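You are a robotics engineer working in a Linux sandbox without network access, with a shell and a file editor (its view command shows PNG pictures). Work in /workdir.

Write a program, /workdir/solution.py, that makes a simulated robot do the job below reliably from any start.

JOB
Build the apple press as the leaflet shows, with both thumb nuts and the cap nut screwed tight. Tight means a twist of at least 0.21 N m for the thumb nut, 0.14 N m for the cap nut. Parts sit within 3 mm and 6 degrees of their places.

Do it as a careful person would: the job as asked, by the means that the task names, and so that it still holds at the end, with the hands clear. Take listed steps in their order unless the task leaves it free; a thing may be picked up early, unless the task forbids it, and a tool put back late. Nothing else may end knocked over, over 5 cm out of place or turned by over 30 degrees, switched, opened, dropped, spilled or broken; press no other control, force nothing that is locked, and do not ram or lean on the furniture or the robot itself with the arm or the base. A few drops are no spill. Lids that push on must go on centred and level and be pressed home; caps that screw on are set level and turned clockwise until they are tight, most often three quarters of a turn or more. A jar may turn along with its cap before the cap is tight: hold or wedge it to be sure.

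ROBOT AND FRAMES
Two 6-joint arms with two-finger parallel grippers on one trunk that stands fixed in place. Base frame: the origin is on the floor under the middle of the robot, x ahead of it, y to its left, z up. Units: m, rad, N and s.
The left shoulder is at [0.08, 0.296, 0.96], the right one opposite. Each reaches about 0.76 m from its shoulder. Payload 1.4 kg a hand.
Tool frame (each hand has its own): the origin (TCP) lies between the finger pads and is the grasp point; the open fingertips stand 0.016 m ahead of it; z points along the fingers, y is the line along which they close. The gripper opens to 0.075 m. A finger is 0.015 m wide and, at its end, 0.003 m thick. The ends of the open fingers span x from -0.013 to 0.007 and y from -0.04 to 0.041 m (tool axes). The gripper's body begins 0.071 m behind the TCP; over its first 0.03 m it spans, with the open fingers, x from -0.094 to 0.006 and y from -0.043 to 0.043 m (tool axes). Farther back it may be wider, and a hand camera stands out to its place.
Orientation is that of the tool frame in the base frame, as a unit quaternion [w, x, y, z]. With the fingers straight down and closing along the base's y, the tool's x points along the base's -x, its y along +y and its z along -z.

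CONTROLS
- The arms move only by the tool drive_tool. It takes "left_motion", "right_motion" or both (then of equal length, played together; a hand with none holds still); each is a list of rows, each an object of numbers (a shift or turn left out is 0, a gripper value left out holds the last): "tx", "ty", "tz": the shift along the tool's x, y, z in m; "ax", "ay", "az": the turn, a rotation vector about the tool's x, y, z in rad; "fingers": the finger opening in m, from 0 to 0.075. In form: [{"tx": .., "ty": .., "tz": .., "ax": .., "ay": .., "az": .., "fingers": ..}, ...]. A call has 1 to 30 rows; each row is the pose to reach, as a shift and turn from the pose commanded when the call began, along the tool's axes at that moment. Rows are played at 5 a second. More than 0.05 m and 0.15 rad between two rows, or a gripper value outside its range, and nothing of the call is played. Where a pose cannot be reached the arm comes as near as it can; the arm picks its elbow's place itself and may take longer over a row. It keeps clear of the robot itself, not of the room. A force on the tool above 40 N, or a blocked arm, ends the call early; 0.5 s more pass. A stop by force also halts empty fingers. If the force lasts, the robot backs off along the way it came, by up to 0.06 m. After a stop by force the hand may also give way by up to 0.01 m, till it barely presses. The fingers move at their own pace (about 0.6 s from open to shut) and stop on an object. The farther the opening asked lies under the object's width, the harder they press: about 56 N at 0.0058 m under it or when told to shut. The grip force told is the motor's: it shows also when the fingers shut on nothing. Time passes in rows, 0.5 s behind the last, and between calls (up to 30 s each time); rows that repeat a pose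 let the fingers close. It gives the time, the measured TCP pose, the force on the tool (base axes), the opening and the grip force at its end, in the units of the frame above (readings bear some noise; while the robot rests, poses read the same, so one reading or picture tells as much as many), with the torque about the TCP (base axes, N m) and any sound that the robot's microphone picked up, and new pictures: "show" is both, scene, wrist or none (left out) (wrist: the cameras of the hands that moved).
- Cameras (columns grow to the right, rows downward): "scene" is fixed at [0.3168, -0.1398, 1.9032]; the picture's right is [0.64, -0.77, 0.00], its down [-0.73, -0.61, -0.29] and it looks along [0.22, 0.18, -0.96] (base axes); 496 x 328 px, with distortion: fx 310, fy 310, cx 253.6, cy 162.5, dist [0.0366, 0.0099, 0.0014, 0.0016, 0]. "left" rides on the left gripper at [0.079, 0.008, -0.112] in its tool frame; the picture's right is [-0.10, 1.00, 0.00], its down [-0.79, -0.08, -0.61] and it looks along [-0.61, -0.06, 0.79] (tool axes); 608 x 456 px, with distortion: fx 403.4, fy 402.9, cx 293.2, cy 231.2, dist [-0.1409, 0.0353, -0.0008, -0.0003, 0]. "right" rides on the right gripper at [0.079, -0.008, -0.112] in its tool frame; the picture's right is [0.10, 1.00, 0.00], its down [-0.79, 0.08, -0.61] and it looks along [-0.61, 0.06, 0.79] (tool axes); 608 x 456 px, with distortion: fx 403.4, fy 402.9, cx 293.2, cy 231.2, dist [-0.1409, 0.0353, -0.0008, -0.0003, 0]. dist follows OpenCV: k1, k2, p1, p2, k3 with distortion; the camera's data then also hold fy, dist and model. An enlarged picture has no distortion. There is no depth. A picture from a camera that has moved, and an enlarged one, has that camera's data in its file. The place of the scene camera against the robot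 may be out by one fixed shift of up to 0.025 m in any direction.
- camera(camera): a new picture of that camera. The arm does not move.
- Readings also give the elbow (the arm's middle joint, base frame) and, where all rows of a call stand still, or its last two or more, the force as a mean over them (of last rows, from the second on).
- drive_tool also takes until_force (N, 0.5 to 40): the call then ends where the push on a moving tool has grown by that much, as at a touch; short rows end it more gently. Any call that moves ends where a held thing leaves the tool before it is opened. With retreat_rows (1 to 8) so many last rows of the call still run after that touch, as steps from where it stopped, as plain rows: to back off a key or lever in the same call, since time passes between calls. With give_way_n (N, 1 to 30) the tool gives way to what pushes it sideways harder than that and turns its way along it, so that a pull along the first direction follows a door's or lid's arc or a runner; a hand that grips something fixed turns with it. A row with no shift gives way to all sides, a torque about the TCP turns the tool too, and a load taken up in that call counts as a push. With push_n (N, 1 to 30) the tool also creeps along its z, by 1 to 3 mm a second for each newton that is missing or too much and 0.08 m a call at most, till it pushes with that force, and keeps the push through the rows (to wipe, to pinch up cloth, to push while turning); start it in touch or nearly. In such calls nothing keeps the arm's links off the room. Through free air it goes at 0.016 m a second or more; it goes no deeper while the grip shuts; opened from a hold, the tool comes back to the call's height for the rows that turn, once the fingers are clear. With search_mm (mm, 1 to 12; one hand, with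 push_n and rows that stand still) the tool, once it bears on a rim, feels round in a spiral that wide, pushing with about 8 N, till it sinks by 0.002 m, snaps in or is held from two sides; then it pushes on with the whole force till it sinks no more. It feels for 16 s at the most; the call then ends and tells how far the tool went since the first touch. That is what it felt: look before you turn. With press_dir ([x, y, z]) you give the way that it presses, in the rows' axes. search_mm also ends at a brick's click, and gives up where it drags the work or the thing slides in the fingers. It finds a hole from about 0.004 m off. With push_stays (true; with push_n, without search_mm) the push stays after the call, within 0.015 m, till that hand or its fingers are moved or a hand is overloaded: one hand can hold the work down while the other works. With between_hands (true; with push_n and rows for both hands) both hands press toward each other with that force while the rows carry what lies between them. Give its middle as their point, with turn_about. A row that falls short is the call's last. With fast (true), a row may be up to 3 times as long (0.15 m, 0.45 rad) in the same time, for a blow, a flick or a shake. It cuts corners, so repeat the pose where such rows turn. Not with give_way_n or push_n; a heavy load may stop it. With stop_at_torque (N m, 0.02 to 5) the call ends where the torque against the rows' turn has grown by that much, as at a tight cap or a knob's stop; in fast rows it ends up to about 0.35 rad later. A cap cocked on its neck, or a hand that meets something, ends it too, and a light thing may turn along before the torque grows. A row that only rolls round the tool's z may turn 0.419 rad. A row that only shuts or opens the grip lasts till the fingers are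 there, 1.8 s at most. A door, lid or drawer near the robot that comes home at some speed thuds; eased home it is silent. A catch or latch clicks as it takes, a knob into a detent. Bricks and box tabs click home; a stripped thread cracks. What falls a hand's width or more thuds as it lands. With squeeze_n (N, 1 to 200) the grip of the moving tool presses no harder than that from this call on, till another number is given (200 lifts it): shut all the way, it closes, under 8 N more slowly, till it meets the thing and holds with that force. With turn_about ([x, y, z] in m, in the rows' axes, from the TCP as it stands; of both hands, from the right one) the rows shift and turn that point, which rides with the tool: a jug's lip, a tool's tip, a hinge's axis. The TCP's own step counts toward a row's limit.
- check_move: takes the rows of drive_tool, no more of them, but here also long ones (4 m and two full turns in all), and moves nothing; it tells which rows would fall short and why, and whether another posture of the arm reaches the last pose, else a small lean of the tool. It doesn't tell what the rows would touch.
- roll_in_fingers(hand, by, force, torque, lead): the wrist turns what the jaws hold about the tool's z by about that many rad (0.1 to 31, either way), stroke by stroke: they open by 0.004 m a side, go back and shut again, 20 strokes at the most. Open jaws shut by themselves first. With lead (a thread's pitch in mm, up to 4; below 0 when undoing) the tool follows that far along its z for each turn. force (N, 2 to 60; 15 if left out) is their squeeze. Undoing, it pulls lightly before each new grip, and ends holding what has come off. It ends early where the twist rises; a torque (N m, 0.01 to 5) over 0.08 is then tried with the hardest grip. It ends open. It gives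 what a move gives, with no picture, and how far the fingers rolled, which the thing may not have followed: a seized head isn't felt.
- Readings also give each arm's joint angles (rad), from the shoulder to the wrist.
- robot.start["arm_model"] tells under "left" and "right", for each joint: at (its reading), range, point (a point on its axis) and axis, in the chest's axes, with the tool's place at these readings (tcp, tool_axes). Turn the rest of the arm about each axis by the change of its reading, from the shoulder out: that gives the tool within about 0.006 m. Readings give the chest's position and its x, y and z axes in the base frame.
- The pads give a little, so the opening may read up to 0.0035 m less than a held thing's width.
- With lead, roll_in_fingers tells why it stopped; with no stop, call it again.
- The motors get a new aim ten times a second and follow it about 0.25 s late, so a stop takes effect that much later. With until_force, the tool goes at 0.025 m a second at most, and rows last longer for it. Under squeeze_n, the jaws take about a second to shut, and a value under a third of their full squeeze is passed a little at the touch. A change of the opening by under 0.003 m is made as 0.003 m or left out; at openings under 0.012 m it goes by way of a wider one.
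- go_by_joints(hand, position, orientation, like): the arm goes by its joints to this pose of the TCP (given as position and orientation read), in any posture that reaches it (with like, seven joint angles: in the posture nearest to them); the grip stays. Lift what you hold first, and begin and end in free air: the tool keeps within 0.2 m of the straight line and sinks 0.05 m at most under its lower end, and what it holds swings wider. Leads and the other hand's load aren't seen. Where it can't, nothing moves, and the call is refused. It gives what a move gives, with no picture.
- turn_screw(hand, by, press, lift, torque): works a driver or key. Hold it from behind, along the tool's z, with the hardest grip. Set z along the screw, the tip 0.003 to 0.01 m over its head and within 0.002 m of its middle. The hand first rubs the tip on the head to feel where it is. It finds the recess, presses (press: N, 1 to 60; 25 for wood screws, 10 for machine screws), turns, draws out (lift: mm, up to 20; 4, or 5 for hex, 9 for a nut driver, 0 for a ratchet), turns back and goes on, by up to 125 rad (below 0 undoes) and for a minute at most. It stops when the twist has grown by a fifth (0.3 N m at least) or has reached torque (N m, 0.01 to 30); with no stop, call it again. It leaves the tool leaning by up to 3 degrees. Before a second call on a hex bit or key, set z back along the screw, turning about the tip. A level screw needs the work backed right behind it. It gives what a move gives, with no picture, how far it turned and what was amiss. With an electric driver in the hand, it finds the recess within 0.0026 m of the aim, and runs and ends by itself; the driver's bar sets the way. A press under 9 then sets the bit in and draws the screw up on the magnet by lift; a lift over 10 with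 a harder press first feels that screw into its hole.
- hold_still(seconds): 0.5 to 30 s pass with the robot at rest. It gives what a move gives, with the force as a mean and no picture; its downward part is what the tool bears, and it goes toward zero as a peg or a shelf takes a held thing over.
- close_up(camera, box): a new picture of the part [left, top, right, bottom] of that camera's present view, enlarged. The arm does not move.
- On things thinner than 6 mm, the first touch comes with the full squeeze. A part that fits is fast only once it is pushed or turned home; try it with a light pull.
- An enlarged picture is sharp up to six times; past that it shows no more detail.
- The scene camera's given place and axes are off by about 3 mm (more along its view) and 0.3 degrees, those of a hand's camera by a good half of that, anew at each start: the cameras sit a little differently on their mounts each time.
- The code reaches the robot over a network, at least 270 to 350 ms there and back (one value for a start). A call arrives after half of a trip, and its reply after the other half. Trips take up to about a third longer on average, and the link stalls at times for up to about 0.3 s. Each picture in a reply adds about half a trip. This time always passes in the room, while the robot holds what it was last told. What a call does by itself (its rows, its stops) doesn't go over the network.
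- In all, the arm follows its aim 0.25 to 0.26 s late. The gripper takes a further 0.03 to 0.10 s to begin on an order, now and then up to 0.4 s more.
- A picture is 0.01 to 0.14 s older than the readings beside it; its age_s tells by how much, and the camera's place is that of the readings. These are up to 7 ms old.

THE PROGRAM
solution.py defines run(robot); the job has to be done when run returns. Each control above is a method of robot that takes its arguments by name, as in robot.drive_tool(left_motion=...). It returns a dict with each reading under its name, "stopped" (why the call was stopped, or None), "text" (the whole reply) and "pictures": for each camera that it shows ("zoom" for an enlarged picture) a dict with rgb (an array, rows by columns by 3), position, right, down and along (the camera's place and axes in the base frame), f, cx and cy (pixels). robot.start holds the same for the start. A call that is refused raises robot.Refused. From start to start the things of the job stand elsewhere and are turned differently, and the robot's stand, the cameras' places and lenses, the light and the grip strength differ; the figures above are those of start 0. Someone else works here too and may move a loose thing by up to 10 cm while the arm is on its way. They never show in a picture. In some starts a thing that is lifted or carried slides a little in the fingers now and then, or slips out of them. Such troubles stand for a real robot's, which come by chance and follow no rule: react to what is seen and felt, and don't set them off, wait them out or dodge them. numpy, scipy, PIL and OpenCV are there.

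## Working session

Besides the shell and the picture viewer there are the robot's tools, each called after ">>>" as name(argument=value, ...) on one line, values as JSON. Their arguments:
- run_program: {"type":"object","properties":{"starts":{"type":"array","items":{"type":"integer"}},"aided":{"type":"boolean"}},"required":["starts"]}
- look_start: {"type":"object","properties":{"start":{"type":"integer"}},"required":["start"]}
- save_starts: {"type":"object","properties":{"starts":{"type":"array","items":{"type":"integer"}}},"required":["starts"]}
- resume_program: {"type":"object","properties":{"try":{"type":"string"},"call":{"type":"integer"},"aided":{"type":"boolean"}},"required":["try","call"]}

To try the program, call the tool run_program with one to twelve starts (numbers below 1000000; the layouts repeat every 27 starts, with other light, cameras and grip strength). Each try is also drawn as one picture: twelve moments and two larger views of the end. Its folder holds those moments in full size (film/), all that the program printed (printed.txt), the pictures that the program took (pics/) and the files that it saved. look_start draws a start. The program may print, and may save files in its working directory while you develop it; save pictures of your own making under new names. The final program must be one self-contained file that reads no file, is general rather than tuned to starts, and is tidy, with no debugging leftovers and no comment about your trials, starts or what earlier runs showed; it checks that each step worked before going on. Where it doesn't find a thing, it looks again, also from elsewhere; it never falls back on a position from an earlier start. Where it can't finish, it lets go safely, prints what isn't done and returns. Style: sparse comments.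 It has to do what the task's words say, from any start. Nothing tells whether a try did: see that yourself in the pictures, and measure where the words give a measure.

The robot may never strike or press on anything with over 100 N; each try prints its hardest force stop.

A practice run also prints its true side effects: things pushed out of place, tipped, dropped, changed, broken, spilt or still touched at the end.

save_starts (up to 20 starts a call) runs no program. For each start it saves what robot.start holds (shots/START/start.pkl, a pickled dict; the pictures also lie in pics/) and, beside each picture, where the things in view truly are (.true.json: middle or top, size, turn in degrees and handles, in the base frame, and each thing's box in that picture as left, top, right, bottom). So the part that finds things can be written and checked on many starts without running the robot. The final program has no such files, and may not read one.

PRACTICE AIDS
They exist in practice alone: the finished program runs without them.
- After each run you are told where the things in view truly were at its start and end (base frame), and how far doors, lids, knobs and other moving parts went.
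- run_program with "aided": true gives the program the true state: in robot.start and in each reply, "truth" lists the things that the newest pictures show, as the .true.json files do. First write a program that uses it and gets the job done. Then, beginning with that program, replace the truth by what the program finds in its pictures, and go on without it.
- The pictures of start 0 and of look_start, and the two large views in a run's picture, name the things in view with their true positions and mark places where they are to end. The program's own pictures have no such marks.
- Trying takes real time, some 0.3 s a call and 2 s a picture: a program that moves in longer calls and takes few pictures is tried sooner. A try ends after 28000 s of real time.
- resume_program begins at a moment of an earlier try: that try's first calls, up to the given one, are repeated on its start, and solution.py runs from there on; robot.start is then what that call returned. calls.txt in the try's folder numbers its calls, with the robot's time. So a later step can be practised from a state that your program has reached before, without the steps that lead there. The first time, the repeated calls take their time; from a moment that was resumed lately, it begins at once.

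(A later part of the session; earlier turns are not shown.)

```bash
cd /workdir; cat src/i_plan.py src/d_vision.py
```

```text
# ---------------------------------------------------------------- choosing grips

PAD = np.array([-1, 0, 7]) * MM
PITCHES = np.arange(10, 72, 7.5) * DEG
STANDOFF = 0.035


class Grip:
    """A way to hold a part: the pads' middle in its frame (mm), the hand's lean and the width."""

    def __init__(self, point, heading, pitch, width, spare, cost=0.0, round=False, slack=4):
        self.point, self.heading, self.pitch, self.round = np.array(point) * MM, heading, pitch, round
        self.T = leaning(self.point, heading, pitch) @ pose(p=-PAD)
        self.width, self.opening, self.loose = width * MM, (width + 2 * spare) * MM, max(width + 2 * slack, 12.5) * MM
        self.cost = cost + ((pitch - 20 * DEG) / (35 * DEG)) ** 2


def wall_grips(radius, z, width):
    return [Grip((*ngon(radius, 8)[k], z), k * np.pi / 4 + side * np.pi / 2, pitch, width, 9)
            for k in range(8) for side in (-1, 1) for pitch in PITCHES]


def far_grips(radius, z, width):
    """Shallow holds on the ends of a wall, also askew to it, that serve only to drag a part."""
    return [Grip((*turned(np.array([radius, -side * 0.25 * radius]), k * np.pi / 4), z + 2),
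                 k * np.pi / 4 + side * (90 + skew) * DEG, pitch, width, 10 + abs(skew) / 3, (skew / 25) ** 2)
            for k, side, skew, pitch in product(range(8), (-1, 1), (0, 22, -22, 45, -45), PITCHES[5:8])]


def round_grips(z, width, spare, count=24, phase=0.0):
    return [Grip((0, 0, z), phase + k * 2 * np.pi / count, pitch, width, spare, round=True)
            for k in range(count) for pitch in PITCHES]


def stave_grips():
    grips = []
    for k, pitch in product(range(4), PITCHES):
        ahead = np.array([np.cos(k * np.pi / 2), np.sin(k * np.pi / 2)])
        ways = ((0, 87, 14, 0), (5, 87, 14, 0.2), (0, 104, 7, 0.8)) if k % 2 else ((0, 93, 34.8, 0), (0, 101, 34.8, 0.5))
        grips += [Grip((*(shift * ahead), z), k * np.pi / 2, pitch, width, 6, cost, slack=2.5)
                  for shift, z, width, cost in ways]
    return grips


def lift(body):
    return body.mouths[0] + 0.014


def strain(arm, T, rise):
    """How awkward a pose and the one above it are for the arm; infinite if out of reach."""
    q, room = arm.solve(T)
    if room > 0.08:
        room = min(room, arm.solve(moved(T, rise * UP))[1] + 0.04)
    if room < 0.08:
        return np.inf
    return 3 * max(1 - room / 0.5, 0) ** 2 + ((q[4] - np.pi / 2) / 1.1) ** 2 + (q[5] / 2.2) ** 2


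def crowding(arm, T, rise, opening, body):
    """How near the open hand comes to other things at a pose and above it."""
    gap = 1.0
    for height in (0, rise / 3, rise):
        gap = min(gap, arm.clearance(arm.solve(moved(T, height * UP))[0], opening, [body], 6 * MM, held=()))
        if gap < 0.8 * MM:
            return np.inf
    return 4 * (1 - gap / (6 * MM)) ** 2


class Task:
    """Where a part goes, in its parent's frame, and how: heights over the seat are in mm."""

    def __init__(self, arm, bodies, grips, parent, seats, mouths, release=0.0, force=0.0, marks=(),
                 leeway=(0.9, 2, 2.5), centred=False, play=spread(0.6, 1, 1, 1), hover=12):
        self.arm, self.bodies, self.grips, self.parent, self.seats = arm, bodies, grips, parent, seats
        self.mouths, self.release, self.force = np.array(mouths) * MM, release * MM, force
        self.entry, self.hover = self.mouths[0], hover * MM
        self.marks, self.play, self.centred = list(marks), play, centred
        self.leeway = np.sqrt(np.diag(spread(leeway[0], 1, *leeway[1:])))

    def frame(self):
        return self.parent.T if self.parent else pose()

    def over(self, height):
        """Where the part waits above a height, without leaving a mouth that it has passed."""
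        return min([height + self.hover] + [mouth - 0.005 for mouth in self.mouths if mouth > height])

    def choices(self, grip):
        return [(0.0, seat) for seat in self.seats]

    def dislike(self, body, grip):
        """Grips like those that have failed on this part are put last."""
        return sum(1.0 * (grip.pitch == old.pitch) + 1.0 * (grip.heading == old.heading) for old in body.tried)

    def placings(self, grip, G):
        for cost, seat in self.choices(grip):
            T = self.frame() @ flat(z=self.release) @ seat @ G
            cost += strain(self.arm, T, self.entry - self.release + 0.02)
            if cost < np.inf:
                yield cost, seat, T

    def feasible(self, limit=np.inf):
        self.cost, self.choice = self.search()
        return self.cost < limit

    def plan(self):
        if not self.feasible():
            raise Setback(f'no grip for the {self.bodies[0].name}')
        return self.choice

    def search(self):
        """The best part, grip and seat, by the ease of both picking and placing."""
        arm, options, picks, places = self.arm, [], {}, {}
        for grip in self.grips:
            costs = [(strain(arm, body.T @ grip.T, max(lift(body), STANDOFF)) + self.dislike(body, grip), body)
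                     for body in self.bodies]
            costs = [c for c in costs if c[0] < np.inf]
            for i, (cost, seat, T) in enumerate(self.placings(grip, grip.T) if costs else ()):
                options += [(grip.cost + cost + pick, body, grip, seat, i, T) for pick, body in costs]
        best = np.inf, None
        for cost, body, grip, seat, i, T in sorted(options, key=lambda option: option[0]):
            if cost >= best[0]:
                break
            if (body, grip) not in picks:
                P = apply(grip.T, hand(grip.loose).skin(4 * MM))
                fits = body.shape.distance(P, np.zeros(len(P)), 2 * MM) > 0.8 * MM
                picks[body, grip] = crowding(arm, body.T @ grip.T, STANDOFF, grip.opening, body) if fits else np.inf
            cost += picks[body, grip]
            if cost < best[0]:
                if (grip, i) not in places:
                    places[grip, i] = crowding(arm, T, self.entry - self.release + 0.015, grip.loose, body)
                if cost + places[grip, i] < best[0]:
                    best = cost + places[grip, i], (body, grip, seat)
        return best


class StaveTask(Task):
    def dislike(self, body, grip):
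        """The far ones go first, since only the near ones can be had from the side."""
        return super().dislike(body, grip) + 25 * (0.55 - norm((body.T[:3, 3] - self.arm.linkage.foot)[:2]))


class ScrewTask(Task):
    """The hand is set down at the start of the longest stroke that it can make round the stud."""

    def __init__(self, *args, thread, torque, **options):
        super().__init__(*args, leeway=(0.8, 2, 12), **options)
        self.thread, self.torque, self.strokes = thread * MM, torque, {}

    @property
    def stud(self):
        return (self.frame() @ self.seats[0])[:3, 3]

    def tool(self, grip, heading, height=0.0):
        return leaning(self.stud + (grip.point[2] + height) * UP, heading, grip.pitch) @ pose(p=-PAD)

    def stroke(self, grip):
        """The headings between which the hand is free to turn."""
        arm = self.arm
        if (arm, grip.pitch) not in self.strokes:
            ahead = np.arctan2(*(self.stud - arm.linkage.foot)[1::-1])

            def free(heading):
                T = self.tool(grip, heading)
                return (strain(arm, T, self.entry + STANDOFF) < 3.5
                        and arm.clearance(arm.solve(T)[0], grip.loose, self.bodies, 0.011, held=()) > 1.5 * MM
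                        and arm.clearance(arm.solve(moved(T, 0.012 * UP))[0], grip.loose, self.bodies, 0.011, held=()) > 0.009)
            headings = ahead + np.arange(-65, 66, 10) * DEG
            good = np.flatnonzero([free(heading) for heading in headings])
            run = max(np.split(good, np.flatnonzero(np.diff(good) > 1) + 1), key=len)
            self.strokes[arm, grip.pitch] = headings[run[[-1, 0]]] if len(run) > 4 else None
        return self.strokes[arm, grip.pitch]

    def turning_grip(self):
        """Settles on the arm and the lean that make the longest strokes."""
        options, present = [], self.arm
        for self.arm, grip in product(present.world.arms, self.grips[:len(PITCHES) - 1]):
            if self.stroke(grip) is not None:
                first, last = self.stroke(grip)
                effort = sum(strain(self.arm, self.tool(grip, heading), STANDOFF) for heading in (first, last))
                cost = 0.5 * grip.cost + (grip.pitch > 60 * DEG) + 0.15 * effort + 8 / (first - last) + 0.3 * (self.arm is not present)
                options.append((cost, self.arm, grip))
        if not options:
            raise Setback(f'no room to turn the {self.bodies[0].name}')
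        _, self.arm, grip = min(options, key=lambda option: option[0])
        return grip

    def choices(self, grip):
        if self.stroke(grip) is None:
            return []
        first, last = self.stroke(grip)
        seat = self.frame() @ self.seats[0]
        return [(2.5 / (first - last), self.seats[0] @ flat(yaw=first - grip.heading - yaw_of(seat)))]


SPOUT = np.array([0, -103, 44])


def trail(start, goal):
    """The stand's poses while its spout is drawn straight to the goal; it follows like a trailer."""
    spout, tail = apply(start, SPOUT * MM)[:2], apply(start, np.array([0, 0.13, 0]))[:2]
    length, poses = norm(spout - tail), []
    for point in np.linspace(spout, goal, int(norm(goal - spout) / 0.012) + 2):
        back = (tail - point) / norm(tail - point)
        tail = point + length * back
        poses.append(flat(*(point - SPOUT[1] * MM * back), TABLE, np.arctan2(-back[0], back[1])))
    return poses


def remoteness(T):
    """How badly a place suits the work on the stand."""
    return (max(T[0, 3] - 0.495, 0) / 0.03) ** 2 + (T[1, 3] / 0.035) ** 2 + (wrap(yaw_of(T) + 86 * DEG) / (18 * DEG)) ** 2


def gaps_along(body, poses):
    """How near a part comes to the other things at each of these poses."""
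    skin, others = body.shape.skin(9 * MM), [other for other in body.world.bodies if other is not body]
    return [min(other.shape.distance(apply(inv(other.T) @ T, skin), np.zeros(len(skin)), 0.025) for other in others)
            for T in poses]


def plan_haul(world, stand):
    """The arm, grip and path that bring the stand nearest to where both arms work well."""
    best = remoteness(stand.T) - 1.0, None
    paths = [trail(stand.T, np.array(goal)) for goal in product(np.arange(0.39, 0.52, 0.01), np.arange(-0.06, 0.065, 0.015))]
    for poses in sorted(paths, key=lambda poses: remoteness(poses[-1])):
        cost = remoteness(poses[-1])
        if cost >= best[0]:
            break
        gaps = gaps_along(stand, poses[::-2] + poses[:1])
        if min(gaps) < min(0.012, gaps[-1] - MM):
            continue
        cost += 1.5 * (1 - gaps[0] / 0.025) ** 2
        for arm, pitch in product(world.arms, PITCHES[2:5]):
            grip = Grip(SPOUT, np.pi / 2, pitch, 27, 7)
            total = cost + 0.1 * grip.cost + 0.3 * max(strain(arm, T @ grip.T, STANDOFF) for T in (poses[0], poses[-1]))
            if total < best[0] and all(arm.clearance(arm.solve(T @ grip.T)[0], grip.opening, [stand], 0.012) > 0.01
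                                       for T in poses[::-2]):
                best = total, (arm, grip, poses)
    return best[1]


def plan_drag(arm, body, grips):
    """The grip and the free path by which an arm draws a part toward itself."""
    ahead, best = np.arctan2(*(body.T[:3, 3] - arm.linkage.foot)[1::-1]), (np.inf, None)
    for grip in grips:
        cost = grip.cost + strain(arm, body.T @ grip.T, STANDOFF)
        if cost < best[0]:
            cost += crowding(arm, body.T @ grip.T, STANDOFF, grip.opening, body)
            best = (cost, grip) if cost < best[0] else best
    grip, best = best[1], (0.0, None)
    for aside, length in product(np.arange(-60, 61, 15) * DEG, (0.03, 0.05, 0.07)) if grip else ():
        poses = [moved(body.T, -step * flat(yaw=ahead + aside)[:3, 0]) for step in np.linspace(0, length, 6)]
        gaps = gaps_along(body, poses)
        worth = length * np.cos(aside) + gaps[-1]
        if worth > best[0] and min(gaps) > min(0.008, gaps[0] - MM) and all(
                arm.clearance(arm.solve(T @ grip.T)[0], grip.opening, [body], 0.01) > 0.003 for T in poses[1:]):
            best = worth, (arm, grip, poses)
    return best[1]
# ---------------------------------------------------------------- pictures

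def camera_pose(picture):
    u, _, v = np.linalg.svd(np.c_[picture['right'], picture['down'], picture['along']])
    return pose(u @ v, picture['position'])


def edge_maps(image):
    """Edge strength for each of eight directions, less the clutter around it."""
    gx, gy = cv2.Sobel(image, -1, 1, 0, scale=1 / 8), cv2.Sobel(image, -1, 0, 1, scale=1 / 8)
    add = np.ones((1, 3), np.float32)
    xx, xy, yy = (cv2.transform(g, add) for g in (gx * gx, gx * gy, gy * gy))
    total = xx + yy + 1e-6
    strength, c2, s2 = total / (total + 25), (xx - yy) / total, 2 * xy / total
    maps = []
    for a in np.arange(8) * np.pi / 4:
        share = (1 + float(np.cos(a)) * c2 + float(np.sin(a)) * s2) / 2
        share *= share
        e = cv2.GaussianBlur(strength * share * share, (0, 0), 0.8)
        maps.append(e - 0.7 * cv2.blur(e, (11, 11)))
    return np.array(maps)


def direction_bins(normals):
    return np.round(np.arctan2(normals[:, 1], normals[:, 0]) / (np.pi / 8)).astype(int) % 8


class Lens:
    def __init__(self, picture):
        self.size = np.array(picture['rgb'].shape[1::-1])
        self.f = np.array([picture['f'], picture.get('fy', picture['f'])])
        self.c = np.array([picture['cx'], picture['cy']]) - 0.5
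        self.dist = np.array(picture.get('dist', np.zeros(5)), float)

    def pixels(self, C):
        z = np.maximum(C[..., 2], 1e-3)
        x, y = C[..., 0] / z, C[..., 1] / z
        k1, k2, p1, p2, k3 = self.dist
        r2 = np.minimum(x * x + y * y, 1.5)
        g = 1 + r2 * (k1 + r2 * (k2 + r2 * k3))
        return np.stack([x * g + 2 * p1 * x * y + p2 * (r2 + 2 * x * x),
                         y * g + p1 * (r2 + 2 * y * y) + 2 * p2 * x * y], -1) * self.f + self.c

    def inside(self, uv, border=3):
        return ((uv > border) & (uv < self.size - 1 - border)).all(-1)


class View(Lens):
    """A picture, and what stood between its camera and the work when it was taken."""

    def __init__(self, picture, camera):
        super().__init__(picture)
        self.camera, self.rgb = camera, picture['rgb']
        self.image = cv2.GaussianBlur(np.sqrt(self.rgb.astype(np.float32) + 4) * 16, (0, 0), 0.7)
        self._maps = {}

    def maps(self, shrink):
        if shrink not in self._maps:
            image = self.image
            if shrink > 1:
                image = cv2.resize(cv2.GaussianBlur(image, (0, 0), 0.4 * shrink), None, fx=1 / shrink, fy=1 / shrink)
            self._maps[shrink] = edge_maps(image)
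        return self._maps[shrink]

    def peaks(self, uv, normals, reach):
        """Places and strengths of the edges that cross each normal."""
        steps = np.arange(-reach - 2, reach + 3)
        profile = 0
        for side in (-1.5, 0, 1.5):
            at = (uv + side * normals[:, ::-1] * [-1, 1])[:, None] + normals[:, None] * steps[:, None]
            at = at.astype(np.float32)
            profile += cv2.remap(self.image, at[..., 0], at[..., 1], cv2.INTER_LINEAR,
                                 borderMode=cv2.BORDER_REPLICATE) / 3
        slope = norm(profile[:, 2:] - profile[:, :-2]) / 2
        a, b, c = slope[:, :-2], slope[:, 1:-1], slope[:, 2:]
        top = (b > a) & (b >= c) & (b > 1.2)
        place = steps[2:-2] + np.where(top, 0.5 * (a - c) / np.minimum(a - 2 * b + c, -1e-6), 0)
        return place, np.where(top, b * b / (b * b + 16), 0)


class Match:
    """Fits a shape to a view, from a pose T in the camera's frame with covariance S."""

    def __init__(self, view, shape, T, S, screens):
        self.view, self.shape, self.screens = view, shape, screens
        self.prior, self.T, self.S = T, T, S
        A = adjoint(pose(p=shape.centre))
        self.loose = 1.5 * S + A @ spread(0.6, 0.6, 0.3, 0.3) @ A.T
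        self.quality, self.count, self.share, self.surprise = 0.0, 0, 0.0, 0.0
        self.information = self.pull = None

    def sample(self, spacing):
        eye = inv(self.T)[:3, 3]
        self.scale = self.view.f[0] / norm(eye - self.shape.centre)
        P, D, E = self.shape.outline(eye, spacing / self.scale)
        length = norm(np.cross(D, eye - P)) / norm(eye - P)
        even = np.diff(np.floor(np.cumsum(length)), prepend=0) > 0
        P, D, E = P[even], D[even], E[even]
        C = apply(self.T, P)
        inside = self.view.inside(self.view.pixels(C)) & (C[:, 2] > 0.02)
        keep = np.flatnonzero(inside)[::inside.sum() // 900 + 1]
        facing = keep[~self.shape.hides(P[keep], eye)]
        keep = facing[~self.screens(C[facing])]
        self.P, self.D, self.count = P[keep], D[keep], len(keep)
        self.edges = E[keep, None] == np.unique(E[keep])
        self.share = inside.mean() * len(keep) / max(len(facing), 1)
        return self.count >= 12

    def linearise(self):
        """Pixels, their normals, and how the pixels move with the pose."""
        C, R = apply(self.T, self.P), self.T[:3, :3]
        uv = self.view.pixels(C)
        G = np.stack([self.view.pixels(C + 1e-5 * axis) - uv for axis in R.T], -1) / 1e-5
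        along = np.einsum('nuc,nc->nu', G, self.D)
        normals = along[:, ::-1] * [1, -1] / (norm(along)[:, None] + 1e-9)
        return uv, normals, np.concatenate([G, np.cross(self.P[:, None], G)], -1)

    def search(self):
        """Beam search through the likely poses, from coarse edge maps to fine ones."""
        rng = np.random.default_rng(0)
        root = np.linalg.cholesky(self.loose)
        J = self.linearise()[2].reshape(-1, 6) @ root
        _, blur, axes = np.linalg.svd(J / np.sqrt(self.count), full_matrices=False)
        if blur[0] < 1.5:
            return True
        root = root @ axes.T
        shrink = int(2 ** np.clip(np.floor(np.log2(blur[0] / 3)), 0, 3))
        beam = best = np.zeros(6)
        width = np.full(6, 1.4)
        for shrink in [s for s in (8, 4, 2, 1) for _ in range(2) if s <= shrink]:
            pick = slice(None, None, self.count // 200 + 1)
            uv, normals, J = (a[pick] for a in self.linearise())
            beam = np.atleast_2d(beam)
            trials = beam[np.arange(2500) % len(beam)] + width * (blur > 0.4) * rng.standard_normal((2500, 6))
            trials[:len(beam)] = beam
            maps = self.view.maps(shrink)
            shifts = ((trials - best) @ root.T).astype(np.float32)
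            x, y = (np.clip((uv[:, k] + 0.5 + shifts @ J[:, k].T.astype(np.float32)) / shrink, 0,
                            maps.shape[2 - k] - 1).astype(int) for k in (0, 1))
            score = maps[direction_bins(normals), y, x].mean(1) - 0.002 * (trials ** 2).sum(1)
            beam = trials[np.argsort(-score)[:25]]
            best, width = beam[0], np.minimum(0.9 * shrink / np.maximum(blur, 1e-6), 0.7)
            self.T = self.prior @ exp(root @ best)
        return self.sample(5)

    def run(self):
        if not self.sample(5) or not self.search():
            return self
        # Three more unknowns take up how much the thing is wider, deeper or taller than its model.
        priors = block_diag(np.linalg.inv(self.loose), np.eye(3) / (0.2 * MM) ** 2)
        for width in (2.0, 1.4, 1.0, 0.8):
            uv, normals, J = self.linearise()
            J = np.einsum('nu,nuc->nc', normals, J)
            J = np.c_[J, J[:, :3] * np.tanh((self.P - self.shape.centre) / (3 * MM))]
            place, strength = self.view.peaks(uv, normals, int(3 * width + 1))
            strength *= self.view.inside(uv)[:, None]
            noise = (0.3 ** 2 + (0.12 * MM * self.scale) ** 2) * max(self.count / 25, 1)
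            offset, step = np.r_[log(inv(self.prior) @ self.T), 0, 0, 0], np.zeros(9)
            for _ in range(6):
                w = strength * np.exp(-0.5 * ((place - (J @ step)[:, None]) / width) ** 2)
                total = w.sum(1)
                target, weight = (w * place).sum(1) / (total + 1e-9), total / (total + 0.15)
                W = J.T * weight / noise
                step = np.linalg.solve(W @ J + priors, W @ target - priors @ offset)
            self.T = self.T @ exp(step[:6])
        self.quality = weight.mean()
        self.weigh(np.c_[J[:, :6], target - J[:, :6] @ step[:6], J[:, 6:], self.edges], weight / noise)
        return self

    def weigh(self, A, weight):
        """What the fit tells of the pose, given that sizes and whole edges may be a little off."""
        H = (A.T * weight) @ A
        slack = np.r_[[0.2 * MM] * 3, np.full(len(H) - 10, 0.2 * MM * self.scale)]
        H = H[:7, :7] - H[:7, 7:] @ np.linalg.solve(H[7:, 7:] + np.diag(slack ** -2), H[7:, :7])
        self.information, self.pull = H[:6, :6], H[:6, 6]
        offset = log(inv(self.prior) @ self.T)
        tug = self.tug(offset, self.S)
        rest = self.S @ tug - offset
        self.surprise = np.sqrt(tug @ self.S @ tug + rest @ self.information @ rest + 1e-9)

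    def tug(self, offset, S):
        return np.linalg.solve(np.eye(6) + self.information @ S, self.information @ offset + self.pull)

    @property
    def good(self):
        return self.quality > (0.55 if self.surprise < 6 else 0.64) + 4 / max(self.count, 1)
```

```bash
cd /workdir; cat src/c_parts.py src/j_screw.py; cat dev/steps.py dev/wrap.py dev/off.py
```

```text
def stand_shape(floor=39.8, rim=53.5, under=33.1, R=83.7, boss=45.4, boss_z=57.3, top=42.9, top_z=61.2, post=98.5,
                post_r=7.95, shoulder=185, stud=4.8, tip=212, spout=111.5, ear_x=113.2, ear_z=47.6):
    s = Shape()
    s.cylinder(R, under, rim, solid=False)
    s.solid(level(ngon(R, 16), under), level(ngon(R, 16), floor))
    s.tube(ngon(R, 24), ngon(R - 2.7, 24), floor, rim, skip=(18, 19))
    s.prism(octagon(boss), floor, boss_z)
    s.prism(octagon(boss), boss_z, top_z, octagon(top), ends=(1,), ribs=False)
    for r, n in ((0, 1), (10.5, 6), (21, 12), (31.5, 18)):
        for x, y in ngon(r, n):
            s.circle(1.85, top_z, x, y)
    for side in (-1, 1):
        s.cylinder(post_r, ear_z, shoulder, side * post, ends=(1,))
        s.cylinder(stud, shoulder, tip - 1.5, side * post, ends=())
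        s.circle(stud - 1.2, tip, side * post)
        s.prism(rect((ear_x - R) / 2, 15.5, side * (ear_x + R) / 2), 33.6, ear_z)
    s.prism(rect(13, (spout - R) / 2, 0, -(spout + R) / 2), under, 47, ends=(0,))
    for k in range(4):
        leg = np.array([[80, -8.4, 31], [116, -8.4, 4], [116, 8.4, 4], [80, 8.4, 31]])
        leg = apply(flat(yaw=(k + 0.5) * np.pi / 2), leg)
        for i in range(3):
            s.edge(leg[i], leg[i + 1])
        s.solid(leg, leg - [0, 0, 4])
    return s.done()


def ring_shape(out=67.55, inn=46.75, h=19.8, wall=2.7, pw=18.2):
    s = Shape()
    s.tube(octagon(out), octagon(inn), 0, h)
    for half in (out, inn):
        s.loop(octagon(half), 0)
        s.loop(octagon(half), h)
    for k in range(8):
        s.loop(turned(rect((out - inn) / 2 - wall, pw, (out + inn) / 2), k * np.pi / 4), h)
    return s.done()


def stave_shape(t=6.9, w=17.45, sh=94.5, tt=3.5, ch=106.3, ct=1.3, cw=15.3, h=110, z0=0.0, c=1.0):
    s = Shape()
    s.prism(rect(t, w), z0 + c, sh, ends=(1,))
    s.loop(rect(t - c, w - c), z0)
    s.prism(rect(tt, w), sh, ch, ends=(1,))
    s.prism(rect(tt, w), ch, h, rect(ct, cw), ends=(1,), ribs=False)
    return s.done()


def hoop_shape(out=64.15, inn=61.35, h=25.7):
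    s = Shape()
    s.tube(octagon(out), octagon(inn), 0, h)
    for half in (out, inn):
        s.loop(octagon(half), 0)
        s.loop(octagon(half), h)
    return s.done()


def plate_shape(R=47.45, z0=2, z1=14.1, stem=13, collar=13.6, z2=59.3, z3=68, face=12.6, top=68.9):
    s = Shape()
    s.cylinder(R, z0, z1)
    s.solid(level(ngon(R - z0), 0), level(ngon(R - z0), z1 + 0.9))
    s.cylinder(stem, z1 + 0.9, z2, ends=())
    s.cylinder(collar, z2, z3, ends=(0,))
    s.circle(face, top)
    return s.done()


def beam_shape(L=115.1, w=15, h=16.9, hole=98.5, hr=5.8, hub=20.1, hub0=-0.7, hub1=19.3, sr=7.9, s0=-36, s1=49.5,
               sq=5, sq1=61, st=4, top=71.2):
    s = Shape()
    s.prism(rect(L, w), 0, h)
    for side in (-1, 1):
        s.circle(hr, h, side * hole)
    s.cylinder(hub, hub0, hub1)
    s.cylinder(sr, s0, s1, ends=())
    s.prism(rect(sq, sq), s1, sq1, ends=(1,))
    s.cylinder(st, sq1, top - 1, ends=())
    s.circle(st - 1.2, top)
    return s.done()


def wheel_shape(R=48.9, r=5.85, z=6.8, hub=16, face=14.5, h=14, sq=5.55):
    s = Shape()
    s.tori.append((R * MM, r * MM, z * MM))
    s.tube(ngon(R + 0.75 * r, 16), ngon(R - 0.65 * r, 16), z - 0.65 * r, z + 0.65 * r)
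    s.cylinder(hub, 1, h - 1.4)
    s.circle(face, h)
    s.loop(rect(sq, sq), h)
    for k in range(4):
        base, top = (turned(rect((R - r - hub) / 2 - 1, w, (R - r + hub) / 2), k * np.pi / 2) for w in (3.5, 2.7))
        for spoke, height in ((base, 4.1), (top, 9.95)):
            s.edge(*level(spoke[:2], height))
            s.edge(*level(spoke[2:], height))
        s.solid(level(base, 4.1), level(base, 8.3), level(top, 9.95))
    return s.done()


def nut_shape(neck=10.8, R=14.75, z0=5.5, z1=16, top=14.1, h=17, hole=5.3):
    s = Shape()
    s.cylinder(neck, 0, z0, ends=(0,))
    s.cylinder(R, z0, z1, ends=(0,))
    s.circle(top, h)
    s.circle(hole, h)
    return s.done()


def cap_shape(neck=10, R=13.45, z0=6.1, z1=16.2, r2=12.5, z2=17.2, r3=10, z3=20.2):
    s = Shape()
    s.cylinder(neck, 0, z0, ends=(0,))
    s.cylinder(R, z0, z1)
    s.circle(r2, z2)
    s.circle(r3, z3)
    s.solid(level(ngon(11), z1), level(ngon(r3 - 0.5), z3 - 0.3), level(ngon(4), 22.5))
    return s.done()


def rack_shape(L=99.5, w=63, h=10, ox=13.3, oy=23.6, ix=8.8, iy=19.3, top=26.3):
    s = Shape()
    s.prism(rect(L, w), 0, h)
    for x, y in SLOTS / MM:
        s.prism(rect(ox, oy, x, y), h, top, ends=(1,), ribs=False)
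        s.loop(rect(ix, iy, x, y), top)
    return s.done()


def rest_shape(L=79.5, w=27, h=12, x=66.2, cx=7.8, cy=23.3, top=57.5):
    s = Shape()
    s.prism(rect(L, w), 0, h)
    for side in (-1, 1):
        s.prism(rect(cx, cy, side * x), h, top)
    return s.done()


def hand_shape(opening):
    s = Shape()
    for side in (-1, 1):
        def finger(*P):
            return (np.array(P, float) + [0, opening / 2, 0]) * [1, side, 1]
        tip, heel, tip_back = (7.4, -0.8, 11.4), (-4.4, -0.8, 11.4), (7.4, 2.1, 11.4)
        knee, root, root_back = (8.2, 6.3, -15.4), (8.6, 1.6, -48), (8.6, 19.6, -48)
        for a, b in ((tip, root), (tip_back, knee), (knee, root_back), (heel, (-39.9, 1, -27)), (tip, heel)):
            s.edge(*finger(a, b))
        waist = (knee, (8.2, 1, -15.4), (-29, 0, -15.4), (-29, 4.3, -15.4))
        s.solid(finger(tip, heel, tip_back, (-4.4, 2.1, 11.4), (1.5, 0, 15.5), (-2, 0, 15.5), *waist))
        s.solid(finger(root, root_back, (-60, 1, -48), (-60, 19.6, -48), *waist))
        s.solid(finger(*level(rect(51.5, 10.5, -42.5, 10.5), -48), *level(rect(51.5, 13, -42.5, 13), -66)))
    s.solid(level(rect(51, 45, -43), -58), level(rect(51, 45, -43), -85))
    return s.done()


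SLOTS = np.array([[x, y] for y in (-35, 35) for x in (-75, -25, 25, 75)]) * MM




# ---------------------------------------------------------------- screwing

class Screwing:
    """Puts a nut on its stud and turns it home, stroke by stroke, with a leaning hand."""

    def __init__(self, handler, task, grip):
        self.handler, self.task, self.grip = handler, task, grip
        self.arm, self.nut, self.seat = task.arm, task.bodies[0], task.seats[0]
        self.first, self.last = task.stroke(grip)
        self.span, self.wide = self.first - self.last, grip.width + 0.028
        self.poses = [task.tool(grip, heading) for heading in np.linspace(self.first, self.last, 4)]
        note('screw', self.arm.side, self.nut.name, f'pitch {self.grip.pitch / DEG:.0f}', self.first / DEG, self.last / DEG)  # dev

    def twist(self, speed, **options):
        """Turns the hand, as it stands, clockwise round the stud; tells how far it got."""
        arm, stud, start = self.arm, self.task.stud, self.arm.T
        path = [arm.solve(flat(*stud, -a) @ flat(*-stud) @ start)[0] for a in np.linspace(0, self.span, 14)]
        reply = arm.push(arm.timed(path, speed), -2 * UP, PAD, hold=1, fast=True, **options)
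        note('  twist', round(self.span / DEG), round(yaw_of(start @ inv(arm.T)) / DEG), reply['stopped'], reply[arm.side + '_wrist_torque'])  # dev
        return yaw_of(start @ inv(arm.T)), reply['stopped'] or ''

    def sweep(self, start, end, heights, speed):
        headings, heights = np.linspace(start, end, 11), np.interp(np.arange(11), [0, 2, 8, 10], heights)
        return self.arm.timed([self.arm.solve(self.task.tool(self.grip, a, z))[0] for a, z in zip(headings, heights)], speed)

    def way_back(self, start, height):
        return self.sweep(start, self.first, height + np.array([0, 8, 8, 0]) * MM, 2.2)

    def regrip(self):
        """Opens the fingers and takes them back to where a stroke begins."""
        arm = self.arm
        arm.grip(self.wide)
        arm.anchor()
        arm.follow(self.way_back(self.first + yaw_of(arm.T @ inv(self.poses[0])), 0), hold=1, fast=True)
        if not self.ready(0):
            self.back_out()

    def ready(self, height):
        miss = (self.arm.T - self.task.tool(self.grip, self.first, height))[:3, 3]
        note('  ready', round(height / MM, 1), (miss / MM).round(1), self.arm.width)  # dev
        return norm(miss) < 0.012 and self.arm.width > self.wide - 0.008

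    def back_out(self):
        """Draws the fingers back the way they point, so that they hook under nothing."""
        arm = self.arm
        arm.grip(max(arm.width + 0.008, 12.5 * MM))
        arm.anchor()
        arm.glide(arm.T @ pose(p=(0, 0, -0.04)))
        raise Setback(f'the fingers have lost the {self.nut.name}')

    def suppose(self, height, doubt):
        """Takes the nut to be on its stud at about this height."""
        yaw = -yaw_of(self.task.frame() @ self.seat)
        self.nut.put(self.task.parent, self.seat @ flat(z=height, yaw=yaw), spread(0.3, doubt, 0.3, 0.01))

    def gauge(self, height, doubt):
        """Measures how far the nut stands over its seat."""
        handler, world, placing = self.handler, self.handler.world, (self.task, self.nut, self.seat)
        self.arm.relax()
        handler.jolted(self.task)
        self.suppose(height, doubt)
        views = handler.views(*placing)
        if any([world.observe(view, self.nut).good for view in views]):
            for view, mark in product(views, self.task.marks):
                world.observe(view, mark)
        elif not handler.watch(*placing):
            raise Lost(self.nut)
        return handler.error(*placing)[2]

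    def catch(self, seat):
        """Sets the nut on, gives it one stroke, and tries with a light pull whether the thread has it."""
        handler, task, arm = self.handler, self.task, self.arm
        handler.take(arm, self.nut, self.grip)
        handler.approach(task, self.nut, seat, *self.poses)
        for aim in AIMS:
            placing = task, self.nut, seat @ aim
            handler.line_up(*placing, task.entry)
            handler.swing(*placing, task.entry - 0.006, 1)
            self.twist(1.6)
            if handler.swing(*placing, task.entry + 0.009) < task.entry + 0.003:
                return handler.let_go(task, self.nut, self.grip, flat(z=task.entry - MM) @ self.seat)
            arm.glide(handler.aim(*placing, task.entry + 0.02), 1)
        raise Setback(f'the {self.nut.name} does not catch its thread')

    def spin(self, height):
        """One quick stroke and back, from open fingers to open fingers."""
        arm = self.arm
        forth, back = self.sweep(self.first, self.last, [height] * 4, 2.4), self.way_back(self.last, height)
        forth = [arm.command] + arm.commands(arm.angles, forth, arm.leads(forth, -1 * UP, PAD))
        back = forth[-1:] + arm.commands(arm.solve(self.task.tool(self.grip, self.last, height))[0], back)
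        if not arm.send(forth, 0, fast=True)['stopped'] and not arm.send(back + back[-1:], self.wide, fast=True)['stopped']:
            if self.ready(height):
                return
        self.back_out()

    def tighten(self):
        """Turns till the twist stops the hand, and stops it again early in the next stroke."""
        snug = False
        for _ in range(int(10 * np.pi / self.span)):
            if not self.handler.close(self.arm, self.grip):
                self.back_out()
            angle, stop = self.twist(1.2 if snug else 2, stop_at_torque=self.task.torque + 0.14)
            if snug and 'torque' in stop and angle < 0.27 * self.span + 5 * DEG:
                return
            if self.arm.width < self.grip.width / 2:
                self.back_out()
            snug = 'torque' in stop
            self.regrip()
        if not snug:
            raise Setback(f'the {self.nut.name} does not get tight')

    def drive(self):
        arm, task, grip = self.arm, self.task, self.grip
        height = self.handler.error(task, self.nut, self.seat)[2]
        self.suppose(height, 1.5)
        arm.make_room(self.poses)
        self.handler.reach(arm, self.nut, Grip(grip.point / MM, self.first, grip.pitch, grip.width / MM, 9))
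        height = self.handler.error(task, self.nut, self.seat)[2]
        for _ in range(3):
            height = self.gauge(height, 1.2)
            note('  height', round(height / MM, 2))  # dev
            if height < 1.5 * task.thread:
                break
            for height in np.arange(height, 0.7 * task.thread, -task.thread * self.span / (2 * np.pi)):
                self.spin(height)
            arm.forget(0.9)
        self.tighten()
        arm.grip(self.wide)
        arm.rise(0.025)
        if self.gauge(0.5 * MM, 1.5) > IN_PLACE:
            raise Setback(f'the {self.nut.name} is stuck above its seat')
        self.nut.seat = self.seat


def run(robot):
    if 'arm_model' in robot.start and robot.start.get('time_s', 1) < 0.5:
        job = Job(robot)
    else:
        job = upgrade(pickle.load(open(RESUME, 'rb')))
        robot.n = int(RESUME.split('ck_')[1][:4])
    for name, step in job.steps()[job.progress:]:
        if name in globals().get('SKIP', ()): continue
        note('STEP', name)
        trouble = job.attempt(step)
        if trouble:
            tell('GAVE UP', name, trouble); job.abandon(); break
        job.progress += 1
        checkpoint(job, name)
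        if name == UNTIL:
            break
    tell('END', name, f'real {time.time() - T0:.0f}')


def upgrade(job):
    for arm in job.world.arms:
        arm.__dict__.setdefault('extra', np.zeros((2, 6))); arm.__dict__.setdefault('shut', False)
    job.__dict__.setdefault('edge', 0.37); job.__dict__.setdefault('missing', [])
    for b in job.world.bodies:
        b.__dict__.setdefault('seat', b.rel if b.parent and b.parent.kind is not RACK else None); b.__dict__.setdefault('haunts', []); b.__dict__.setdefault('tried', []); b.__dict__.setdefault('nominal', b.rel); b.__dict__.setdefault('mouths', [b.kind.sunk])
    return job


# ---- development only
import pickle, time, sys, types, traceback
np.set_printoptions(precision=3, suppress=True, linewidth=170)
_m = types.ModuleType('sol'); _m.__dict__.update(globals()); sys.modules['sol'] = _m
LOG = []; T0 = time.time()
class Recorder:
    def __init__(self, robot):
        self.__dict__.update(robot=robot, start=robot.start, Refused=robot.Refused, n=0, t=0, truth={})
        LOG.append(('start', {}, self.pack(robot.start), 0))
    def pack(self, r):
        return {k: (v if k != 'pictures' else {c: {a: (b if a != 'rgb' else cv2.imencode('.png', b, [16, 1])[1]) for a, b in p.items()} for c, p in v.items()}) for k, v in r.items()}
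    def __getattr__(self, name):
        def call(**kw):
            t = time.time()
            try: r = getattr(self.robot, name)(**kw)
            except self.Refused as e:
                self.n += 1; LOG.append((name, kw, {'refused': str(e)}, 0)); print('REFUSED', name, e); raise
            self.n += 1; self.t = r.get('time_s', self.t)
            LOG.append((name, kw, self.pack(r), time.time() - t))
            extra = [l for l in r['text'].split('\n') if not l.startswith(('left_', 'right_', 'time_s', 'chest', 'truth', 'left joints', 'right joints', 'stops so far'))] if name not in ('camera', 'close_up') else []
            if r.get('stopped') or extra: note(f'  {name}:', r.get('stopped'), '|'.join(extra)[:300])
            return r
        return call
    def __reduce__(self): return (_same_robot, ())
def _same_robot(): return _m.ROBOT
_m._same_robot = _same_robot; _m.Recorder = Recorder
NOTES = sys.stdout if 'Fake' in sys.modules['__main__'].__dict__ or 'glob' in sys.modules['__main__'].__dict__ else open('notes.txt', 'w')
def note(*a): print(f'[{_m.ROBOT.n}] {_m.ROBOT.t:.0f}s', *a, flush=True, file=sys.stdout if NOTES.name != 'notes.txt' else NOTES)
def tell(*a): note(*a); print(f'[{_m.ROBOT.n}] {_m.ROBOT.t:.0f}s', *a, flush=True)
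def mmdeg(T): return np.round(log(T) / np.r_[[MM] * 3, [DEG] * 3], 1).tolist()
def checkpoint(obj, name):
    pickle.dump(obj, open(f'ck_{_m.ROBOT.n:04d}_{name}.pkl', 'wb'))
_NAMED = {k: v for k, v in globals().items() if isinstance(v, Kind)}
def _named(k): return _NAMED[k]
def _shape(k): return hand(k * MM) if isinstance(k, int) else _NAMED[k].shape
_m._named, _m._shape = _named, _shape
Kind.__reduce__ = lambda self: (_named, ([k for k, v in _NAMED.items() if v is self][0],))
Shape.__reduce__ = lambda self: (_shape, (([k for k, v in _NAMED.items() if v.shape is self] + [k for k, v in HANDS.items() if v is self])[0],))
MOVES = []
_follow = Arm.follow
def follow(self, path, *a, **k):
    q0 = self.angles.copy(); r = _follow(self, path, *a, **k)
    MOVES.append(dict(n=_m.ROBOT.n, side=self.side, q0=q0, path=np.array(path), cmd=self.command.copy(), q=self.q.copy(), ang=self.angles, drive=self.drive.copy(), fr=self.friction.copy(), bias=self.bias.copy(), held=self.held and self.held.name, free=k.get('lead') is None, miss=log(inv(self.place(path[-1])) @ self.T), dp=self.T[:3, 3] - self.place(path[-1])[:3, 3]))
    return r
Arm.follow = follow
_observe = World.observe
HOOK = None; SEEN = []
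def observe(self, view, body, *a, **k):
    t = time.process_time(); m = _observe(self, view, body, *a, **k)
    if m.count >= 12: note(f'  see {view.camera.name} f{view.f[0]:.0f} {body.name}: n={m.count} q={m.quality:.2f} s={m.surprise:.1f}', 'ok' if m.good else 'BAD', mmdeg(inv(m.prior) @ m.T), f'{time.process_time() - t:.2f}s')
    a = view.camera.parent
    SEEN.append(dict(n=_m.ROBOT.n, cam=view.camera.name, body=body.name, id=body.states.start, good=m.good, q=m.quality, s=m.surprise, count=m.count, T=m.T, prior=m.prior, S=m.S, info=m.information,
                     camT=view.camera.T.copy(), all=[(b.kind, b.T.copy(), b is body) for b in self.bodies], hands=[(x.hand.shape, x.T.copy()) for x in self.arms],
                     joints=a and a.q.copy(), play=a and a.play.copy(), drive=a and a.drive.copy(), held=a and a.held and a.held.name))
    if HOOK: HOOK(self, view, body, m)
    return m
World.observe = observe
_run = run
def run(robot):
    _m.ROBOT = Recorder(robot)
    try:
        _run(_m.ROBOT)
    finally:
        if type(robot).__name__ != 'Fake': pickle.dump((LOG, MOVES), open('log.pkl', 'wb')); pickle.dump(SEEN, open('seen.pkl', 'wb'))
# offline helpers: exec this after building
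import glob, os, json, sys
__name__ = 'sol'
exec(compile(open('/workdir/solution.py').read(), '/workdir/solution.py', 'exec'))
def rundir(run): return sorted(glob.glob(f'/workdir/runs/{run}*'))[0]
def unpack(r):
    r = dict(r)
    if 'pictures' in r: r['pictures'] = {c: {**p, 'rgb': cv2.imdecode(p['rgb'], 1)} for c, p in r['pictures'].items()}
    return r
class Done(BaseException): pass
class Fake:
    fake = True
    class Refused(Exception): pass
    def __init__(self, run, stop=10**9):
        self.L, self.M = pickle.load(open(rundir(run) + '/log.pkl', 'rb')); self.start = unpack(self.L[0][2]); self.i = 0; self.stop = stop
    def __getattr__(self, name):
        def call(**kw):
            self.i += 1
            if self.i >= len(self.L) or self.i > self.stop: raise Done()
            n, _, r, _ = self.L[self.i]
            if (n in ('camera', 'close_up')) != (name in ('camera', 'close_up')): print('DIVERGED at', self.i, n, name); raise Done()
            if 'refused' in r: raise self.Refused(r['refused'])
            r = unpack(r)
            if r.get('pictures'): p = list(r['pictures'].values())[0]; r['pictures'] = {k: p for k in ('zoom', 'left', 'right', 'scene')}
            return r
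        return call
def replay(run_, stop=10**9):
    try: run(Fake(run_, stop))
    except Done: pass
def canvas(view, sc=1.0, gam=0.7):
    im = (255 * (view.rgb[:, :, ::-1] / 255.) ** gam).astype(np.uint8)
    return cv2.resize(im, None, fx=sc, fy=sc, interpolation=cv2.INTER_CUBIC if sc >= 1 else cv2.INTER_AREA)
def draw(im, m, sc=1.0, col=(0, 255, 0), T=None):
    if not hasattr(m, 'P'): return im
    for u in m.view.pixels(apply(m.T if T is None else T, m.P)): cv2.circle(im, tuple(np.round(((u + .5) * sc - .5) * 16).astype(int)), 11, col, -1, cv2.LINE_AA, 4)
    return im
def sheet(I, cols, name='tmp/s.png'):
    H = max(i.shape[0] for i in I); W = max(i.shape[1] for i in I)
    I = [cv2.copyMakeBorder(i, 0, H - i.shape[0], 0, W - i.shape[1], 0) for i in I]
    while len(I) % cols: I.append(I[0] * 0)
    cv2.imwrite('/workdir/' + name, np.vstack([np.hstack(I[i:i + cols]) for i in range(0, len(I), cols)]))
def truth_of(s):
    T = {}
    for c in ('scene', 'left', 'right'):
        for t in json.load(open(f'/workdir/shots/{s % 27}/pics/000_{c}.true.json'))['things']: T.setdefault(t['name'], set()).add((*t['centre'], t['yaw']))
    return T
class Shot:
    def __init__(self, s): self.start = pickle.load(open(f'/workdir/shots/{s}/start.pkl', 'rb'))
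import inspect, io, contextlib
def views_of(run_):
    """replays a run; gives {call: (view, camera pose, hand shape, hand pose)} and the world"""
    V = {}; W = []; old = Eyes.shoot
    def shoot(self, camera, *a, **k):
        v = old(self, camera, *a, **k); W[:] = [self.world]
        arm = camera.parent; v.T = camera.T.copy(); v.hand = [(arm.hand.shape, arm.T.copy())] if arm else []; V[_m.ROBOT.n] = v
        return v
    Eyes.shoot = shoot
    global HOOK
    def HOOK(w, v, b, m): v.T = v.camera.T.copy()
    with contextlib.redirect_stdout(io.StringIO()): replay(run_)
    Eyes.shoot = old
    return V, W[0]
def seen_points(v, sh, T, others=(), px=5):
    eye = inv(T)[:3, 3]; P, D, _ = sh.outline(eye, px * norm(eye - sh.centre) / v.f[0]); C = apply(T, P); uv = v.pixels(C)
    ok = v.inside(uv) & (C[:, 2] > 0.02); i = np.flatnonzero(ok); ok[i] = ~sh.hides(P[i], eye)
    for o, To in list(v.hand) + list(others):
        To = inv(To) @ v.T; i = np.flatnonzero(ok); ok[i] = ~o.hides(apply(To, C[i]), To[:3, 3], 0.3 * MM)
    t = v.pixels(apply(T, P + 1e-4 * D)) - uv; t /= norm(t)[:, None] + 1e-12
    return P, uv, np.c_[t[:, 1], -t[:, 0]], ok
def fit_dims(make, views, B, free, par={}, sched=(10, 7, 5, 3, 2, 1.5, 1.2), others=(), body_sd=(5, .3, .05, 3), view_sd=(0.7, 0.1), wp=0.2):
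    par = {**{k: p.default for k, p in inspect.signature(make).parameters.items()}, **par}; p0 = dict(par); nf = len(free); nv = len(views)
    X = np.zeros(6 + 6 * nv); Lw = np.r_[np.full(nf, wp), 1 / np.diag(spread(*body_sd)), np.tile(1 / np.diag(spread(view_sd[0], view_sd[0], view_sd[1], view_sd[1])), nv)] * 8
    def Tof(X, m): return exp(X[6 + 6 * m:12 + 6 * m]) @ inv(views[m].T) @ B @ exp(X[:6])
    div = Shape._divide
    for sig in sched:
        sh = make(**par); shs = [make(**{**par, k: par[k] + 0.02}) for k in free]; Js = []; pos = []; st = []
        for m, v in enumerate(views):
            T = Tof(X, m); rec = []
            def d1(l, s): rec.append(div(l, s)); return rec[-1]
            Shape._divide = staticmethod(d1); P, uv, n, ok = seen_points(v, sh, T, others); J = np.zeros((len(P), nf + len(X))); eye = inv(T)[:3, 3]
            for k, s2 in enumerate(shs):
                it = iter(rec); Shape._divide = staticmethod(lambda l, s: next(it)); P2 = s2.outline(eye, 5 * norm(eye - sh.centre) / v.f[0])[0]
                if len(P2) == len(P): J[:, k] = ((v.pixels(apply(T, P2)) - uv) * n).sum(1) / 0.02
            Shape._divide = staticmethod(div)
            for k in list(range(6)) + list(range(6 + 6 * m, 12 + 6 * m)):
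                X2 = X.copy(); X2[k] += 1e-5; J[:, nf + k] = ((v.pixels(apply(Tof(X2, m), P)) - uv) * n).sum(1) / 1e-5
            a, b = v.peaks(uv[ok], n[ok], 31); Js.append(J[ok]); pos.append(a); st.append(b)
        J = np.vstack(Js); pos = np.vstack(pos); a = np.vstack(st); x = np.zeros(J.shape[1]); off = np.r_[[par[k] - p0[k] for k in free], X]
        for it in range(8):
            w = a * np.exp(-.5 * ((pos - (J @ x)[:, None]) / sig) ** 2); Wt = w.sum(1); r = (w * pos).sum(1) / (Wt + 1e-9); Wt = Wt / (Wt + .15) / sig ** 2
            H = (J.T * Wt) @ J + np.diag(Lw); x = np.linalg.solve(H, (J.T * Wt) @ r - Lw * off)
        for k, key in enumerate(free): par[key] += x[k]
        X += x[nf:]
    sd = np.sqrt(np.diag(np.linalg.inv(H)) * 8)
    print(' '.join(f'{k}={par[k]:.2f}({sd[i]:.2f})' for i, k in enumerate(free)), 'inl', round(float((Wt * sig ** 2).mean()), 2), 'body', mmdeg(exp(X[:6])))
    return par, [Tof(X, m) for m in range(nv)], B @ exp(X[:6])
def overlay(v, sh, T, sc=1.0, others=(), im=None, col=(0, 255, 0)):
    im = canvas(v, sc) if im is None else im; P, uv, n, ok = seen_points(v, sh, T, others, 5 / sc)
    for u in uv[ok]: cv2.circle(im, tuple(np.round(((u + .5) * sc - .5) * 16).astype(int)), 11, col, -1, cv2.LINE_AA, 4)
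    return im
```

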